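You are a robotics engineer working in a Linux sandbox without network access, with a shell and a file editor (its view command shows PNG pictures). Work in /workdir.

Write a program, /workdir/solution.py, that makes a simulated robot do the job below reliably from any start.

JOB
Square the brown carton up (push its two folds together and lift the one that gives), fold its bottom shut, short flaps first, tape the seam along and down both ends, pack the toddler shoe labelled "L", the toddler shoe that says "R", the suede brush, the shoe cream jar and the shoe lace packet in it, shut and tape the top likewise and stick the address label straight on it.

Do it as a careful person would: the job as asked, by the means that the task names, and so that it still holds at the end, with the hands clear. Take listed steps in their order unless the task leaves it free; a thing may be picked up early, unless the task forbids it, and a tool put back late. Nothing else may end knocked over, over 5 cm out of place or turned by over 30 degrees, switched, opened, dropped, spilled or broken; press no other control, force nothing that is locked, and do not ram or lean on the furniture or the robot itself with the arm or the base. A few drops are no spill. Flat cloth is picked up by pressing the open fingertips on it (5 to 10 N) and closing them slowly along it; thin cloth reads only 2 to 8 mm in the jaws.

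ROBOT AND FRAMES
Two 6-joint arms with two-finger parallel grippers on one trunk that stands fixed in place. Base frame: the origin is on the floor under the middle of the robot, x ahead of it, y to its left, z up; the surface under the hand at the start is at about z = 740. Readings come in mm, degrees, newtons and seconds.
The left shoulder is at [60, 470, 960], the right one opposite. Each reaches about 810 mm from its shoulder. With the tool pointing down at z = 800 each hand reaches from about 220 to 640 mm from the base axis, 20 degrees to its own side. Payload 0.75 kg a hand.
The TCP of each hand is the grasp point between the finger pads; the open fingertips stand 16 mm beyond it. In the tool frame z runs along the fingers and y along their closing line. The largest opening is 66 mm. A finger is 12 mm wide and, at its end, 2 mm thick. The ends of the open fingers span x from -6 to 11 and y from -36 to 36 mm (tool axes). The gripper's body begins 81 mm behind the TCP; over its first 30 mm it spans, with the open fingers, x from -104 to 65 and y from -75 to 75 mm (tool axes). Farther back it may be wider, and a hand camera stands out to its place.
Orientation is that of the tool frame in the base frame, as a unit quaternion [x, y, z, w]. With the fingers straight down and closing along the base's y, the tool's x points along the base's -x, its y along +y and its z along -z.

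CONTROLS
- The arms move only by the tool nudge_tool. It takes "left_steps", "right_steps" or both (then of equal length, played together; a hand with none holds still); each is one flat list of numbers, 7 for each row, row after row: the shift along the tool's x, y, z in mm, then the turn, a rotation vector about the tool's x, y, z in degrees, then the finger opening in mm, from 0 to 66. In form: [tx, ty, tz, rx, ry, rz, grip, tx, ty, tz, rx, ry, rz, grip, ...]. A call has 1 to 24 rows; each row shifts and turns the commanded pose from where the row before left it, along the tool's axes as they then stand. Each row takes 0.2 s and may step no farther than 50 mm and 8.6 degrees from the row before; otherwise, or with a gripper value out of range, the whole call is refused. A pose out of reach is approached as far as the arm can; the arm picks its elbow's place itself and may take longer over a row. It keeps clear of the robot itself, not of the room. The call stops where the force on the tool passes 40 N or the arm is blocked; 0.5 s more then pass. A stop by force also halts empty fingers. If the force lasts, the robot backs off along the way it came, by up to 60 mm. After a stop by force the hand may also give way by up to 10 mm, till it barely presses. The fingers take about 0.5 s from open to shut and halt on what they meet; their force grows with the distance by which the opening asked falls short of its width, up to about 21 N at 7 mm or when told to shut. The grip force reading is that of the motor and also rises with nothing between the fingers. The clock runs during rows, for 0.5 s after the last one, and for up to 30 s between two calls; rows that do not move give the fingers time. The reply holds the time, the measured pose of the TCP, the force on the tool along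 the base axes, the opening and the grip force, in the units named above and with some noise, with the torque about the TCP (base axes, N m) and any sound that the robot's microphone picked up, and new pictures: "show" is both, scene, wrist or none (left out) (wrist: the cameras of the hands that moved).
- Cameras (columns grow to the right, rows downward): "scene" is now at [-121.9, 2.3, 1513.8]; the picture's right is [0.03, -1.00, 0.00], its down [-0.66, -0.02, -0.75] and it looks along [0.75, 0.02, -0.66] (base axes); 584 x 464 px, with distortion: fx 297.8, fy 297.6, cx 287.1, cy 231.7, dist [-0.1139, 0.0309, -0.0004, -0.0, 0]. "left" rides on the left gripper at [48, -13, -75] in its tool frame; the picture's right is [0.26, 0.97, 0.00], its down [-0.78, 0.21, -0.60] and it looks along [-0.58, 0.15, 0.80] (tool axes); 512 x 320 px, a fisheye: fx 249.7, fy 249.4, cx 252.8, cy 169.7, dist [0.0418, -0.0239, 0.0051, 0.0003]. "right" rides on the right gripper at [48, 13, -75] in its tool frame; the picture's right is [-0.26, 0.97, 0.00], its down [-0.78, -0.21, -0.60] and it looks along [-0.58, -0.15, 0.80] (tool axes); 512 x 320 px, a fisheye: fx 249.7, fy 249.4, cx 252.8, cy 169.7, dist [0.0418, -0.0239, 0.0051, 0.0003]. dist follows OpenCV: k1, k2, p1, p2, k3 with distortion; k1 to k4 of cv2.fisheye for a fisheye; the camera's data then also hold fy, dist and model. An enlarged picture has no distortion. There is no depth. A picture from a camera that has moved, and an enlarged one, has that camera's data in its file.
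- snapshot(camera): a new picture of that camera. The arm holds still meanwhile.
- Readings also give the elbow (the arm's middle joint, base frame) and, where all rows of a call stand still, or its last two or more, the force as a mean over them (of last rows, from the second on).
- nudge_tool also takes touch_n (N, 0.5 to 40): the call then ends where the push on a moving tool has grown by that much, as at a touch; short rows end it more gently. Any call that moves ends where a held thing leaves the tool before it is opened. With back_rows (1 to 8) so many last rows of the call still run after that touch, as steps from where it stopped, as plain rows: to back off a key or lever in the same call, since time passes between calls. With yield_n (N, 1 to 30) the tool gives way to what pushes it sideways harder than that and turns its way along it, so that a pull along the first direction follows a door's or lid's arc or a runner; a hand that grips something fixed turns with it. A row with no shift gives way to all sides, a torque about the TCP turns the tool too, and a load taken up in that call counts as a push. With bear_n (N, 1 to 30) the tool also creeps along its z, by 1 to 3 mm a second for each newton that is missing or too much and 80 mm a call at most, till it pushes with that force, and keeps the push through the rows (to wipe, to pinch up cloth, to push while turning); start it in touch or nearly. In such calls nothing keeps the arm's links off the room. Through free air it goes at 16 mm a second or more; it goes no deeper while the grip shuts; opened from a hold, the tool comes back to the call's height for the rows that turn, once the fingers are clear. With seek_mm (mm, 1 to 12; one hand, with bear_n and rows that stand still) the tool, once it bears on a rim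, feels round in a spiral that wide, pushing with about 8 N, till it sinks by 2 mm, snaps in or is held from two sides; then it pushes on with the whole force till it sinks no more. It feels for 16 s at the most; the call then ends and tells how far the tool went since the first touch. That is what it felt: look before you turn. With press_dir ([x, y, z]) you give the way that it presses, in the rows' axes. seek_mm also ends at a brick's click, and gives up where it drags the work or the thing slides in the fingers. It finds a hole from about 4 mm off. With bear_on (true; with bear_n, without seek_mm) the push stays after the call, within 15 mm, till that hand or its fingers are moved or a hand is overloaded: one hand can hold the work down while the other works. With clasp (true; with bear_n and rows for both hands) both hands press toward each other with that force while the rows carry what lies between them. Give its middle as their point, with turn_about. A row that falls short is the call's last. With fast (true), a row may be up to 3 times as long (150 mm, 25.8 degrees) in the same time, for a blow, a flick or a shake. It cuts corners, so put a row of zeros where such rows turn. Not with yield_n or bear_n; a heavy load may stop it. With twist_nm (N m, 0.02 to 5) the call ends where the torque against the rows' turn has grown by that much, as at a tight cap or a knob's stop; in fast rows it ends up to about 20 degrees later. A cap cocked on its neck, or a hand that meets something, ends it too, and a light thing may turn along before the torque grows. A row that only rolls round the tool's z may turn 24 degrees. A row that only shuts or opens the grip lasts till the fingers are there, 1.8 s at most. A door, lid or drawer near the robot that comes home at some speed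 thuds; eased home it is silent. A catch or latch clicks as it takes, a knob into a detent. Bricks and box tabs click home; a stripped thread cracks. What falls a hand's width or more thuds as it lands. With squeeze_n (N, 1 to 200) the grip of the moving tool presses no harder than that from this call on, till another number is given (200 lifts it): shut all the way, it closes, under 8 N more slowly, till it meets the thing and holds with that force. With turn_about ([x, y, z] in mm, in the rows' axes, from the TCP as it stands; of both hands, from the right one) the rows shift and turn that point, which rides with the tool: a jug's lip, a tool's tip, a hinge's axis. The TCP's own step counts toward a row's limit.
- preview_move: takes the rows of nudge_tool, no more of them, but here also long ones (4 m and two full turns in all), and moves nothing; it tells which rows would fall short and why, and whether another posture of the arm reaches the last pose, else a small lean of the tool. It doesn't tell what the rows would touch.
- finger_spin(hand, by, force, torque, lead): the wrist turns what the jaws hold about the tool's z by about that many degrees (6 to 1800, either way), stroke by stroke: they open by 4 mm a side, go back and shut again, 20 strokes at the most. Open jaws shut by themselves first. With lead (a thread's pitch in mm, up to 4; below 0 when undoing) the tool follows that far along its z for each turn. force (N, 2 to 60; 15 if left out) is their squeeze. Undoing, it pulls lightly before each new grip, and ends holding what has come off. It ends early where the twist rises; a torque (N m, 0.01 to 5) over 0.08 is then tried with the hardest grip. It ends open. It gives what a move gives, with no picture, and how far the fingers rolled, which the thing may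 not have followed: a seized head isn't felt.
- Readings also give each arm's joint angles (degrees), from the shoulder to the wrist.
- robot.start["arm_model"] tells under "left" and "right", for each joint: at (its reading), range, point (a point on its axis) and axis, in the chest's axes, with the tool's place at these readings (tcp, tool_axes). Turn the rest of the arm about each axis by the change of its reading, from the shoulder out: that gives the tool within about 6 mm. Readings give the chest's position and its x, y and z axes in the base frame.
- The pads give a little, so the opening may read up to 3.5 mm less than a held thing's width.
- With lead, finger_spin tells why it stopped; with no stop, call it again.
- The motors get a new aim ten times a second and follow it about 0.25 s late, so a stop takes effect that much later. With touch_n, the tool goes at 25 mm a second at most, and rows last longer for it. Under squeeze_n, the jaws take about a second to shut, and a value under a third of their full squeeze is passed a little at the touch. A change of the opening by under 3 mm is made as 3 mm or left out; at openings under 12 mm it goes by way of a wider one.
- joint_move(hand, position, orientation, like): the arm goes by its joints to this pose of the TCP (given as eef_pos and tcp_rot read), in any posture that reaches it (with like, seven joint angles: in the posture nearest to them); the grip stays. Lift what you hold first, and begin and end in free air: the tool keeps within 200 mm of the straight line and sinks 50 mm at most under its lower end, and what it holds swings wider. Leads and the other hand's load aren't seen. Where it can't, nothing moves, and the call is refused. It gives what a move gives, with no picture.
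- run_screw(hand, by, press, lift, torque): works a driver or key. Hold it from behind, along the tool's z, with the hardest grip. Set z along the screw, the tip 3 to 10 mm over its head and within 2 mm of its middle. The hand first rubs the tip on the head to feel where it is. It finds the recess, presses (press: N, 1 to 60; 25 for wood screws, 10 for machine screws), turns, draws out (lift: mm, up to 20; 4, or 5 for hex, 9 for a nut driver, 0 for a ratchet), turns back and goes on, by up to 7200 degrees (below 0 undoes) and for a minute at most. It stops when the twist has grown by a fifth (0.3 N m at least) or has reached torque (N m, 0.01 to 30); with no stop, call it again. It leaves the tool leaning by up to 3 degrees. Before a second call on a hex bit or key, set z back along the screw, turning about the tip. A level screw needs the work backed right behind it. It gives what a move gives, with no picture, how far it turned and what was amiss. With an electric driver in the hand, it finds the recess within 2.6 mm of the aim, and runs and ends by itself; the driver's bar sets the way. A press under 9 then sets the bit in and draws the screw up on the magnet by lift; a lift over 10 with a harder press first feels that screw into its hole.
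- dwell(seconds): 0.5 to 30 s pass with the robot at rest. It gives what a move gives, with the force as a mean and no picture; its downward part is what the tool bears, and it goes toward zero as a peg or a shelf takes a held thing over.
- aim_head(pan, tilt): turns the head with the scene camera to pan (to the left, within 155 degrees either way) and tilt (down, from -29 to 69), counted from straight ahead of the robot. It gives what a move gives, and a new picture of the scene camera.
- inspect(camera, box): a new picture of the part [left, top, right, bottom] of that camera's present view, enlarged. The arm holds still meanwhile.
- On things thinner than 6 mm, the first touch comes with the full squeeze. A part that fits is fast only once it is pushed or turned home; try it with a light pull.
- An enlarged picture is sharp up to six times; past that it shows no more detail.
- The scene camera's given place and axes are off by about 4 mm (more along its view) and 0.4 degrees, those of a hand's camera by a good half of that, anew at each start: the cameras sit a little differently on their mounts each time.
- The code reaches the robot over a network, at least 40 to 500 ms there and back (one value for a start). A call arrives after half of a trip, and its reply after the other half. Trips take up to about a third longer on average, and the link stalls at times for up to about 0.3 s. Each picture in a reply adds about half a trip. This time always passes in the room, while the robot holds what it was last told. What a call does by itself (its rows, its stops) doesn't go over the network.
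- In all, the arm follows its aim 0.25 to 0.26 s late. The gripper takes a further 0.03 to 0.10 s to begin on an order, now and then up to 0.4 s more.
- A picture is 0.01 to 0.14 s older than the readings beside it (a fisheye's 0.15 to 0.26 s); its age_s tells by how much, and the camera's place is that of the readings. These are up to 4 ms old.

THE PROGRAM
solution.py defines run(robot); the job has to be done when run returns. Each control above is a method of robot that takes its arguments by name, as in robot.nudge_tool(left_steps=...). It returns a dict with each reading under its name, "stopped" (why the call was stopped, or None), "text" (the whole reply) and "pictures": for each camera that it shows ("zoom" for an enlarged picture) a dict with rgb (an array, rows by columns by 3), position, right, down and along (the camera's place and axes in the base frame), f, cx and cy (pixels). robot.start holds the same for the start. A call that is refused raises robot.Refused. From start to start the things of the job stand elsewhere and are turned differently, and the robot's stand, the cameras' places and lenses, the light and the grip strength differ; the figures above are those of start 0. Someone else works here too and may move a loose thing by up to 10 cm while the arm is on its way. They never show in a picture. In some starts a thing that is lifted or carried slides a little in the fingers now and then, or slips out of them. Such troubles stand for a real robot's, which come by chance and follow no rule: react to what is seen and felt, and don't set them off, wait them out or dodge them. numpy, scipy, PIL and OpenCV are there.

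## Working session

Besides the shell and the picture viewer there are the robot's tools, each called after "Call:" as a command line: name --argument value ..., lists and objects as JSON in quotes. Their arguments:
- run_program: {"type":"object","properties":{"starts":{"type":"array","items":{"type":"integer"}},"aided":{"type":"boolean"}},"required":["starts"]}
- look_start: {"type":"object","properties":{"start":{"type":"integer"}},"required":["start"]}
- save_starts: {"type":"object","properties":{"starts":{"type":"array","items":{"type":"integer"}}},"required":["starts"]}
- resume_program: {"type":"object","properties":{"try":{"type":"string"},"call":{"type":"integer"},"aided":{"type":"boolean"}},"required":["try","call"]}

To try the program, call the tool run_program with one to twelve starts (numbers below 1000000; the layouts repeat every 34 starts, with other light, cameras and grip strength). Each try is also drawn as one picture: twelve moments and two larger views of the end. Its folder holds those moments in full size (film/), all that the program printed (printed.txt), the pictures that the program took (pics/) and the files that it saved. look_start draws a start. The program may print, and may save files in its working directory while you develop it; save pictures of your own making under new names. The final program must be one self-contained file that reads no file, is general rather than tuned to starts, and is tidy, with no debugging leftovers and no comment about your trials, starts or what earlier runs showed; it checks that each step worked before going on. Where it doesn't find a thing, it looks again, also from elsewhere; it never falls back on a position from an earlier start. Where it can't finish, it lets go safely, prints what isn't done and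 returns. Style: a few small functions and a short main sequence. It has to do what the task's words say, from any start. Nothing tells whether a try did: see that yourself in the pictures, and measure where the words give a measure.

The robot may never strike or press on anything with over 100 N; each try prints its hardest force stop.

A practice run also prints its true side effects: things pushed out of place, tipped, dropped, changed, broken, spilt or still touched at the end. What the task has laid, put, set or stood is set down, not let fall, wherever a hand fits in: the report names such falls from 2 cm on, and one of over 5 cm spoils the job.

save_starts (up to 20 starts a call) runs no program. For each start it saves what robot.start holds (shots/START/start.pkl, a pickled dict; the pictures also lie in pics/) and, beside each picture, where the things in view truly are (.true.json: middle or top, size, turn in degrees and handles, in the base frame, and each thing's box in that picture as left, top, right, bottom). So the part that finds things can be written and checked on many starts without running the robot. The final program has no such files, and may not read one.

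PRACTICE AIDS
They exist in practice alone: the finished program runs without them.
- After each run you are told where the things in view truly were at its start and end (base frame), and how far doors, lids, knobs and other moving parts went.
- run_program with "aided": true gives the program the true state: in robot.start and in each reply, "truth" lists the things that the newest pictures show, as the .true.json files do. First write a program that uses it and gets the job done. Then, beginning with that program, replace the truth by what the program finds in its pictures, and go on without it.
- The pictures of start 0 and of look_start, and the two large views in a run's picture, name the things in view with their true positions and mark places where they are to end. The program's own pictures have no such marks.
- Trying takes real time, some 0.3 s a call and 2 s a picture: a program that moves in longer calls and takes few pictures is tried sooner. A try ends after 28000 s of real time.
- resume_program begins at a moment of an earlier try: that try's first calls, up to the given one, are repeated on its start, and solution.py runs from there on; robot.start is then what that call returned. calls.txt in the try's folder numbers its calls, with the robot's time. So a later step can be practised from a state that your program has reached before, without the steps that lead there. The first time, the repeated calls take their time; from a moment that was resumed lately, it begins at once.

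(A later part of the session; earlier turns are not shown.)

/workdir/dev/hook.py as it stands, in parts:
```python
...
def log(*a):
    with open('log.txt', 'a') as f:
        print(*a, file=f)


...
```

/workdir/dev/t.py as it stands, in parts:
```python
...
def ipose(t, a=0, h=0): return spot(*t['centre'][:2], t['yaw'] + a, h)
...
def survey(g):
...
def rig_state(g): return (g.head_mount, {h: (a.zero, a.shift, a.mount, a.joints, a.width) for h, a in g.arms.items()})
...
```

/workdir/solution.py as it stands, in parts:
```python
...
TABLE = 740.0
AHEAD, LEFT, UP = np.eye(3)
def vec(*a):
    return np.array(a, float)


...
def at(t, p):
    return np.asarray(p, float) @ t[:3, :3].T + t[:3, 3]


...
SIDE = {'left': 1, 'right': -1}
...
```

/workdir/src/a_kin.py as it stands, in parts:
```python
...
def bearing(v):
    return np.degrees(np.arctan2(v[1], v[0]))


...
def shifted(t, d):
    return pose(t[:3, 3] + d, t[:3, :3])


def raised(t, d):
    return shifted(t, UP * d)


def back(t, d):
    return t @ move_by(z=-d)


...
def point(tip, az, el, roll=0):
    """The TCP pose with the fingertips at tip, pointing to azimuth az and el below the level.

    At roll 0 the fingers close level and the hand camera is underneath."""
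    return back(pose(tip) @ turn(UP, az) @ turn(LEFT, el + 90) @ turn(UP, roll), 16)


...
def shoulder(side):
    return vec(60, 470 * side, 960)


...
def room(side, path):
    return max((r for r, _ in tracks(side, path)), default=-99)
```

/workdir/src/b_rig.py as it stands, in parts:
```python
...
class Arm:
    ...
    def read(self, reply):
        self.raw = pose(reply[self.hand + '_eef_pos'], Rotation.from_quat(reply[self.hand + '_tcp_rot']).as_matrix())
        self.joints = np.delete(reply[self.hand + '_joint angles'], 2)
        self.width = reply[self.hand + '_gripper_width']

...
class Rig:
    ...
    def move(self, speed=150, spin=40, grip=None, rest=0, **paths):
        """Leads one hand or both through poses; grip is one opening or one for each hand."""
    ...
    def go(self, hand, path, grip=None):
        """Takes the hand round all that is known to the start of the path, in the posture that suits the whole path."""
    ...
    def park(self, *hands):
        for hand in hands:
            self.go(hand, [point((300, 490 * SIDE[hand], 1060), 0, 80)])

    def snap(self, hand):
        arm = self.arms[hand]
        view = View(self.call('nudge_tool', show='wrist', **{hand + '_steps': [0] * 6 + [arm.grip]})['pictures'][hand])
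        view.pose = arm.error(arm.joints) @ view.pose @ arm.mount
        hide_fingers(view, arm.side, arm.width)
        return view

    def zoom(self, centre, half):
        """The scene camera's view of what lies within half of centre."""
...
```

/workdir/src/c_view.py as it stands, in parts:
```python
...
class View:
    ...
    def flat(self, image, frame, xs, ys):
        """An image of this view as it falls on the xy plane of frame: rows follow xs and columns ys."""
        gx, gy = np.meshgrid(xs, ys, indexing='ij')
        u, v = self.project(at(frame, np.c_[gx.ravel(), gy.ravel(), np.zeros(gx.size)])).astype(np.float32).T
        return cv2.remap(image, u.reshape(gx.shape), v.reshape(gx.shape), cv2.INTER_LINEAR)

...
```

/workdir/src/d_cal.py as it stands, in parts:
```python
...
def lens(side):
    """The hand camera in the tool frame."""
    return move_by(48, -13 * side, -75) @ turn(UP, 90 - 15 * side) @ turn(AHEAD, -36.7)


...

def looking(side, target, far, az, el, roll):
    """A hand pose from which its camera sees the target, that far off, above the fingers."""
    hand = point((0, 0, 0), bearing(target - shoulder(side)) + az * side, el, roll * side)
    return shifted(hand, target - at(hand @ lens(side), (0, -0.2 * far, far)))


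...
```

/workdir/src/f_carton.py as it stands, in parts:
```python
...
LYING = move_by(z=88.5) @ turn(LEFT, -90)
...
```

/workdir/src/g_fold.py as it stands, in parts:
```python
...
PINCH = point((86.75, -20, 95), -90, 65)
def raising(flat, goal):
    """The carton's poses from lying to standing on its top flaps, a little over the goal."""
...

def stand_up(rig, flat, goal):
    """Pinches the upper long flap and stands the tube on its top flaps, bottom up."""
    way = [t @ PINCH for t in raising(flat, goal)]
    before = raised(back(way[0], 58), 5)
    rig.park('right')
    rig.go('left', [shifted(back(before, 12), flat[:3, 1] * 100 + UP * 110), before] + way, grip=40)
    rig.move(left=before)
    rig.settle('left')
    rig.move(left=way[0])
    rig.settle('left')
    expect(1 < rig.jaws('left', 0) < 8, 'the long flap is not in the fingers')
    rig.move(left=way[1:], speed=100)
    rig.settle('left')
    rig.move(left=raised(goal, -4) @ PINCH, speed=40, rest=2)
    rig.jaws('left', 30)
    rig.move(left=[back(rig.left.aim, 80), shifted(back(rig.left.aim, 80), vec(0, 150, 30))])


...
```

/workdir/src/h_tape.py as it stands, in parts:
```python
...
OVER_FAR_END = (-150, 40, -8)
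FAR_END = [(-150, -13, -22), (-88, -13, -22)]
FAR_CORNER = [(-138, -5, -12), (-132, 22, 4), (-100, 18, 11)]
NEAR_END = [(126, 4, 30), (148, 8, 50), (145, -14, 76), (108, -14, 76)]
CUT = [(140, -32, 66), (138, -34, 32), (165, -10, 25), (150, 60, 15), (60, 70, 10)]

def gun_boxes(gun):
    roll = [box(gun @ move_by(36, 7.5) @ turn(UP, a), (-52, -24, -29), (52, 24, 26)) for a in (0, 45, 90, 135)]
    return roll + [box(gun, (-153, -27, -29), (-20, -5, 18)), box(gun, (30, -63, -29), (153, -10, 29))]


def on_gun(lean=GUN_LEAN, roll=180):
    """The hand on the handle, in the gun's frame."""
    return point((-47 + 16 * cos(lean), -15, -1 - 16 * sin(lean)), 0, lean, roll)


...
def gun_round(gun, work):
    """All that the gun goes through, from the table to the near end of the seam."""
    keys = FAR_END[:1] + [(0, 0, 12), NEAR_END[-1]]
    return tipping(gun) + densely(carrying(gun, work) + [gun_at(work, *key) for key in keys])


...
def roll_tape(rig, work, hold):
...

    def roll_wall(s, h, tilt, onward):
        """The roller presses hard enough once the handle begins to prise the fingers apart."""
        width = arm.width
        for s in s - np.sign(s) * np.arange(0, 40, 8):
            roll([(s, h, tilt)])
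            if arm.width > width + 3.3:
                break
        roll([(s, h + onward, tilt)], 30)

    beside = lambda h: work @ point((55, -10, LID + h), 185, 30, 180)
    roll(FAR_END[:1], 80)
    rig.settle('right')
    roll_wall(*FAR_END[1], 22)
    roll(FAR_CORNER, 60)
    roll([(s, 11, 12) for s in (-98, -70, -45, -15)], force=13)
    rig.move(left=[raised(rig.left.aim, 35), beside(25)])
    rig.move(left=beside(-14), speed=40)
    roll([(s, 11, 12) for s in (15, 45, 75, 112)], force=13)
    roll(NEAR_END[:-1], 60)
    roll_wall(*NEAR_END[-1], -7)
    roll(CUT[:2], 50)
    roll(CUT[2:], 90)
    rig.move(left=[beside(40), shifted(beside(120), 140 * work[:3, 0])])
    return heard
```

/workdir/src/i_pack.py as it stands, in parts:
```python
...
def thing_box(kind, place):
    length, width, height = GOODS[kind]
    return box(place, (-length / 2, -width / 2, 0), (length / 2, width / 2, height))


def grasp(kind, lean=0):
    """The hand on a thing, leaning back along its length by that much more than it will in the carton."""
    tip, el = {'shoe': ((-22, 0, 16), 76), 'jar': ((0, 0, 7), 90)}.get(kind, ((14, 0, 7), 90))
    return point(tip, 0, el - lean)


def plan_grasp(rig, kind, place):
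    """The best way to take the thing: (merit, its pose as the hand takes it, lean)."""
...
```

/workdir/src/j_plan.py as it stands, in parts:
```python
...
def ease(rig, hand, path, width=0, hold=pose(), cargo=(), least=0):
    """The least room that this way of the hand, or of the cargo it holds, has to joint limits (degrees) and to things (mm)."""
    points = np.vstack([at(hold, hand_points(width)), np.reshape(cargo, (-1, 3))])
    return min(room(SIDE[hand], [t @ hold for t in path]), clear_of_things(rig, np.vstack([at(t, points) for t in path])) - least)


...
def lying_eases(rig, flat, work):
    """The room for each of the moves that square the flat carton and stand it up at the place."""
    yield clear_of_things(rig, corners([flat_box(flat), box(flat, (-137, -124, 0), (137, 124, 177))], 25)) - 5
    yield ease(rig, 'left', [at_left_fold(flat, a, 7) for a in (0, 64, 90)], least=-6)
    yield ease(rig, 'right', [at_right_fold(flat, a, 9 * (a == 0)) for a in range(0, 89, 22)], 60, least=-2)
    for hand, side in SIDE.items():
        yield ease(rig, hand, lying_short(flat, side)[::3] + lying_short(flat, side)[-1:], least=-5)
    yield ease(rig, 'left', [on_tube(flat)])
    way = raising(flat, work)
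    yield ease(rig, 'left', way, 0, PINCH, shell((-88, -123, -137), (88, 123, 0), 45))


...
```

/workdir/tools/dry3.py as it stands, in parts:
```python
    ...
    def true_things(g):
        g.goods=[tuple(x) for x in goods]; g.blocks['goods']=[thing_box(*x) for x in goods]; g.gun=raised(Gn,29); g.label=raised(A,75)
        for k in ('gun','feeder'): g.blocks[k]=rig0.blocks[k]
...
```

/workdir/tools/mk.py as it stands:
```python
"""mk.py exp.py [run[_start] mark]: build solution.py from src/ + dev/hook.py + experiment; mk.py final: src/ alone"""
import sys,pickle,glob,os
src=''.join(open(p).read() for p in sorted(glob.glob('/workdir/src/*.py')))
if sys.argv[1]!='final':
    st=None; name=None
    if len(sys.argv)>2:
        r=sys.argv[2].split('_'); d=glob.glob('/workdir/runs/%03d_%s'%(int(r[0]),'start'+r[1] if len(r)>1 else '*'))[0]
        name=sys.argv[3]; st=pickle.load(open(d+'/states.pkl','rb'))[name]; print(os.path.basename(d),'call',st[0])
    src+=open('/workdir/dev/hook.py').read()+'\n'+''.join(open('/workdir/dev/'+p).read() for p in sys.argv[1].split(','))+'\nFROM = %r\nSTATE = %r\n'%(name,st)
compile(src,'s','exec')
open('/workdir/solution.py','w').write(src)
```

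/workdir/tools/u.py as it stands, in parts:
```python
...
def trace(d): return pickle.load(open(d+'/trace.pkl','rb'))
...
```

View /workdir/v/a.png

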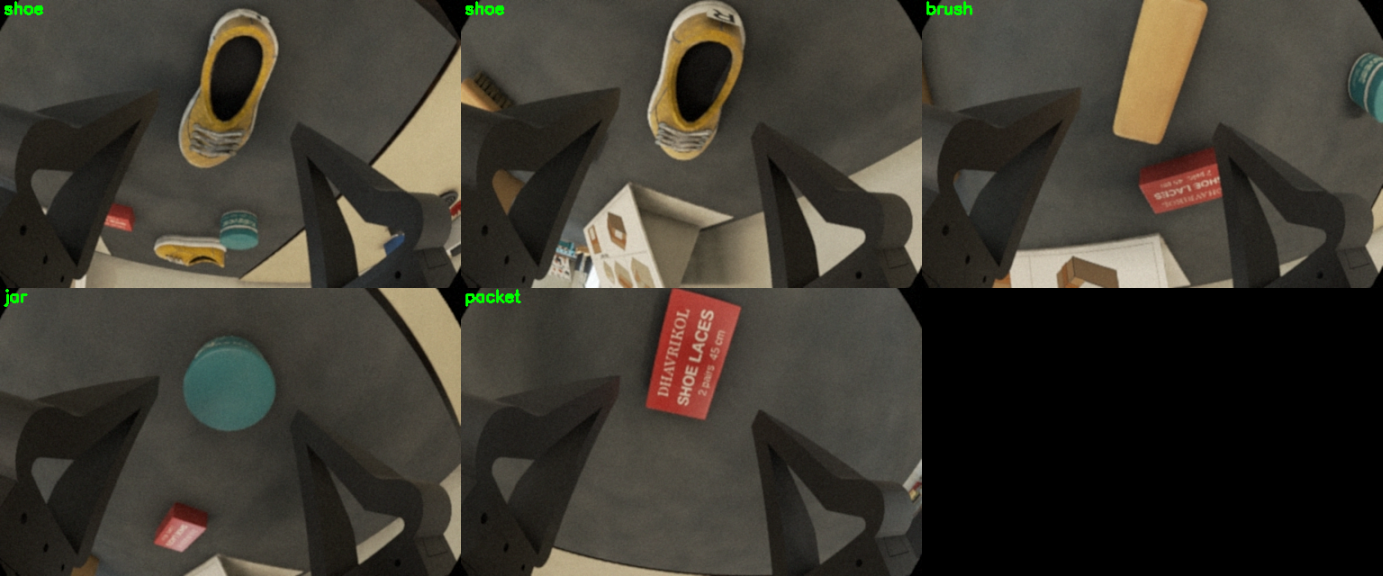

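```bash
cd /workdir && python3 - <<'E'
p='src/d_cal.py'; s=open(p).read()
s=s.replace('''def looking(side, target, far, az, el, roll):
    """A hand pose from which its camera sees the target, that far off, above the fingers."""
    hand = point((0, 0, 0), bearing(target - shoulder(side)) + az * side, el, roll * side)
    return shifted(hand, target - at(hand @ lens(side), (0, -0.2 * far, far)))
''','''def peering(side, target, far, hand):
    """The hand, turned as it is, at the place from which its camera sees the target that far off, above the fingers."""
    return shifted(hand, target - at(hand @ lens(side), (0, -0.2 * far, far)))


def looking(side, target, far, az, el, roll):
    return peering(side, target, far, point((0, 0, 0), bearing(target - shoulder(side)) + az * side, el, roll * side))
''')
open(p,'w').write(s)
p='src/g_fold.py'; s=open(p).read()
s=s.replace('''def stand_up(rig, flat, goal):
    """Pinches the upper long flap and stands the tube on its top flaps, bottom up."""
    way = [t @ PINCH for t in raising(flat, goal)]
    before = raised(back(way[0], 58), 5)
    rig.park('right')
    rig.go('left', [shifted(back(before, 12), flat[:3, 1] * 100 + UP * 110), before] + way, grip=40)
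    rig.move(left=before)
''','''def before_flap(flat):
    pinch = flat @ LYING @ PINCH
    return [raised(back(pinch, 72), 70), raised(back(pinch, 72), 5), raised(back(pinch, 58), 5)]


def stand_up(rig, flat, goal):
    """Pinches the upper long flap and stands the tube on its top flaps, bottom up."""
    way = [t @ PINCH for t in raising(flat, goal)]
    rig.park('right')
    rig.go('left', before_flap(flat) + way, grip=40)
    rig.move(left=before_flap(flat))
''')
open(p,'w').write(s)
p='src/j_plan.py'; s=open(p).read()
s=s.replace("""    way = raising(flat, work)
    yield ease(rig, 'left', way, 0,""","""    yield ease(rig, 'left', before_flap(flat), 40)
    yield ease(rig, 'left', raising(flat, work), 0,""")
open(p,'w').write(s)
p='src/h_tape.py'; s=open(p).read()
s=s.replace("FAR_END = [(-150, -13, -22), (-88, -13, -22)]","FAR_END = [(-150, -13, -22), (-82, -13, -22), (-82, 9, -22)]")
s=s.replace("NEAR_END = [(126, 4, 30), (148, 8, 50), (145, -14, 76), (108, -14, 76)]","NEAR_END = [(126, 4, 30), (148, 8, 50), (145, -14, 76), (110, -14, 76), (109, -26, 73), (108, -40, 70)]")
s=s.replace("CUT = [(140, -32, 66), (138, -34, 32),","CUT = [(140, -44, 64), (138, -44, 32),")
a=s.index("    def roll_wall"); b=s.index("    beside = ")
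s=s[:a]+s[b:]
s=s.replace("    roll_wall(*FAR_END[1], 22)\n","    roll(FAR_END[1:2])\n    roll(FAR_END[2:], 30)\n").replace("""    roll(NEAR_END[:-1], 60)
    roll_wall(*NEAR_END[-1], -7)
""","""    roll(NEAR_END[:3], 60)
    roll(NEAR_END[3:4])
    roll(NEAR_END[4:], 30)
""")
s=s.replace("keys = FAR_END[:1] + [(0, 0, 12), NEAR_END[-1]]","keys = FAR_END[:1] + [(0, 0, 12), NEAR_END[3]]")
open(p,'w').write(s)
E
cat > dev/d1.py <<'E'
def tag(g, name, guess=None): g.robot.trace[-1].update(tag=name, guess=guess, rig=rig_state(g))
def peek(g, hand, path, name, guess):
    try:
        g.go(hand, path); g.snap(hand); tag(g, name, guess)
    except Trouble as e: log('  ', name, e)
def dev_main(g):
    survey(g)
    g.zoom(vec(540, 330, 760), 300); tag(g, 'left side'); g.zoom(vec(480, -370, 780), 280); tag(g, 'right side')
    for hand, side in SIDE.items():
        for x, y in ((470, 470), (560, 250)):
            peek(g, hand, [looking(side, vec(x, y * side, TABLE), 340, 0, 60, 180)], 'lookout', None)
        if side < 0: true_things(g)
        g.park(hand)
    allg = list(g.goods)
    for kind, place in allg:
        g.zoom(raised(place, 20)[:3, 3], 110); tag(g, 'zoom ' + kind, place)
    for kind, place in allg:
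        g.blocks['goods'] = [thing_box(*x) for x in allg if x[1] is not place]
        merit, turned_place, lean = plan_grasp(g, kind, place); g.blocks['goods'] = [thing_box(*x) for x in allg]
        hand = turned_place @ grasp(kind, lean)
        if merit > 0: peek(g, 'left', [peering(1, raised(place, 20)[:3, 3], 165, hand)], kind, place)
    g.park('left')
    if not hasattr(g, 'gun'):
        t = [t for e in g.robot.trace for t in e['r'].get('truth', []) if t['name'] == 'red tape gun']; g.gun = ipose(t[-1], 0, 29); g.blocks['gun'] = gun_boxes(g.gun)
    g.zoom(g.gun[:3, 3], 170); tag(g, 'zoom gun', g.gun)
    peek(g, 'right', [peering(-1, at(g.gun, (0, 0, 0)), 230, g.gun @ on_gun())], 'gun', g.gun)
    peek(g, 'right', [looking(-1, g.label[:3, 3], 180, 0, 65, 180)], 'label', g.label)
    peek(g, 'right', [looking(-1, g.label[:3, 3], 180, 0, 90, 0)], 'label', g.label)
    g.park('right'); g.zoom(g.label[:3, 3], 130); tag(g, 'zoom label', g.label)
E
python3 - <<'E'
exec(open('/workdir/tools/u.py').read())
for side in (1,-1):
  for x,y in ((470,470),(560,250)):
    for el,roll in ((60,180),(60,150),(90,0),(75,90)):
        t=looking(side, vec(x, y * side, TABLE), 340, 0, el, roll); print(side,x,y,el,roll,t[:3,3].round(),room(side,[t]))
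for x,y in ((390,-380),(560,-560),(610,-400),(500,-450)):
    print([int(room(-1,[looking(-1,vec(x,y,815),180,az,el,roll)])) for az,el,roll in((0,65,180),(0,65,140),(0,90,0),(0,105,0),(0,75,90))])
E
```

```text
1 470 470 60 180 [434. 495. 994.] 2.6670603891058136
1 470 470 60 150 [412. 540. 981.] 7.051011823041449
1 470 470 90 0 [374. 445. 978.] 52.73071004669343
1 470 470 75 90 [384. 566. 964.] 49.64741493324094
1 560 250 60 180 [537. 288. 994.] -0.18875400314868784
1 560 250 60 150 [535. 337. 981.] 10.631706540817873
1 560 250 90 0 [462. 265. 978.] 44.63357735180786
1 560 250 75 90 [520. 372. 964.] 54.94806829540902
-1 470 470 60 180 [ 434. -495.  994.] 2.6670603891058136
-1 470 470 60 150 [ 412. -540.  981.] 7.051011823041449
-1 470 470 90 0 [ 374. -445.  978.] 52.73071004669343
-1 470 470 75 90 [ 384. -566.  964.] 49.64741493324094
-1 560 250 60 180 [ 537. -288.  994.] -0.18875400314868784
-1 560 250 60 150 [ 535. -337.  981.] 10.631706540817873
-1 560 250 90 0 [ 462. -265.  978.] 44.63357735180786
-1 560 250 75 90 [ 520. -372.  964.] 54.94806829540902
[-2, 23, 53, 48, 35]
[-3, 29, 41, 13, 44]
[-3, 30, 27, -99, 42]
[-3, 26, 54, 37, 39]
```

```bash
cd /workdir && sed -i 's/TABLE), 340, 0, 60, 180)/TABLE), 340, 0, 75, 90)/; s/180, 0, 65, 180)/180, 0, 75, 90)/; s/180, 0, 90, 0)/180, 0, 65, 140)/' dev/d1.py && python3 tools/mk.py t.py,d1.py && echo built
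```

```text
built
```

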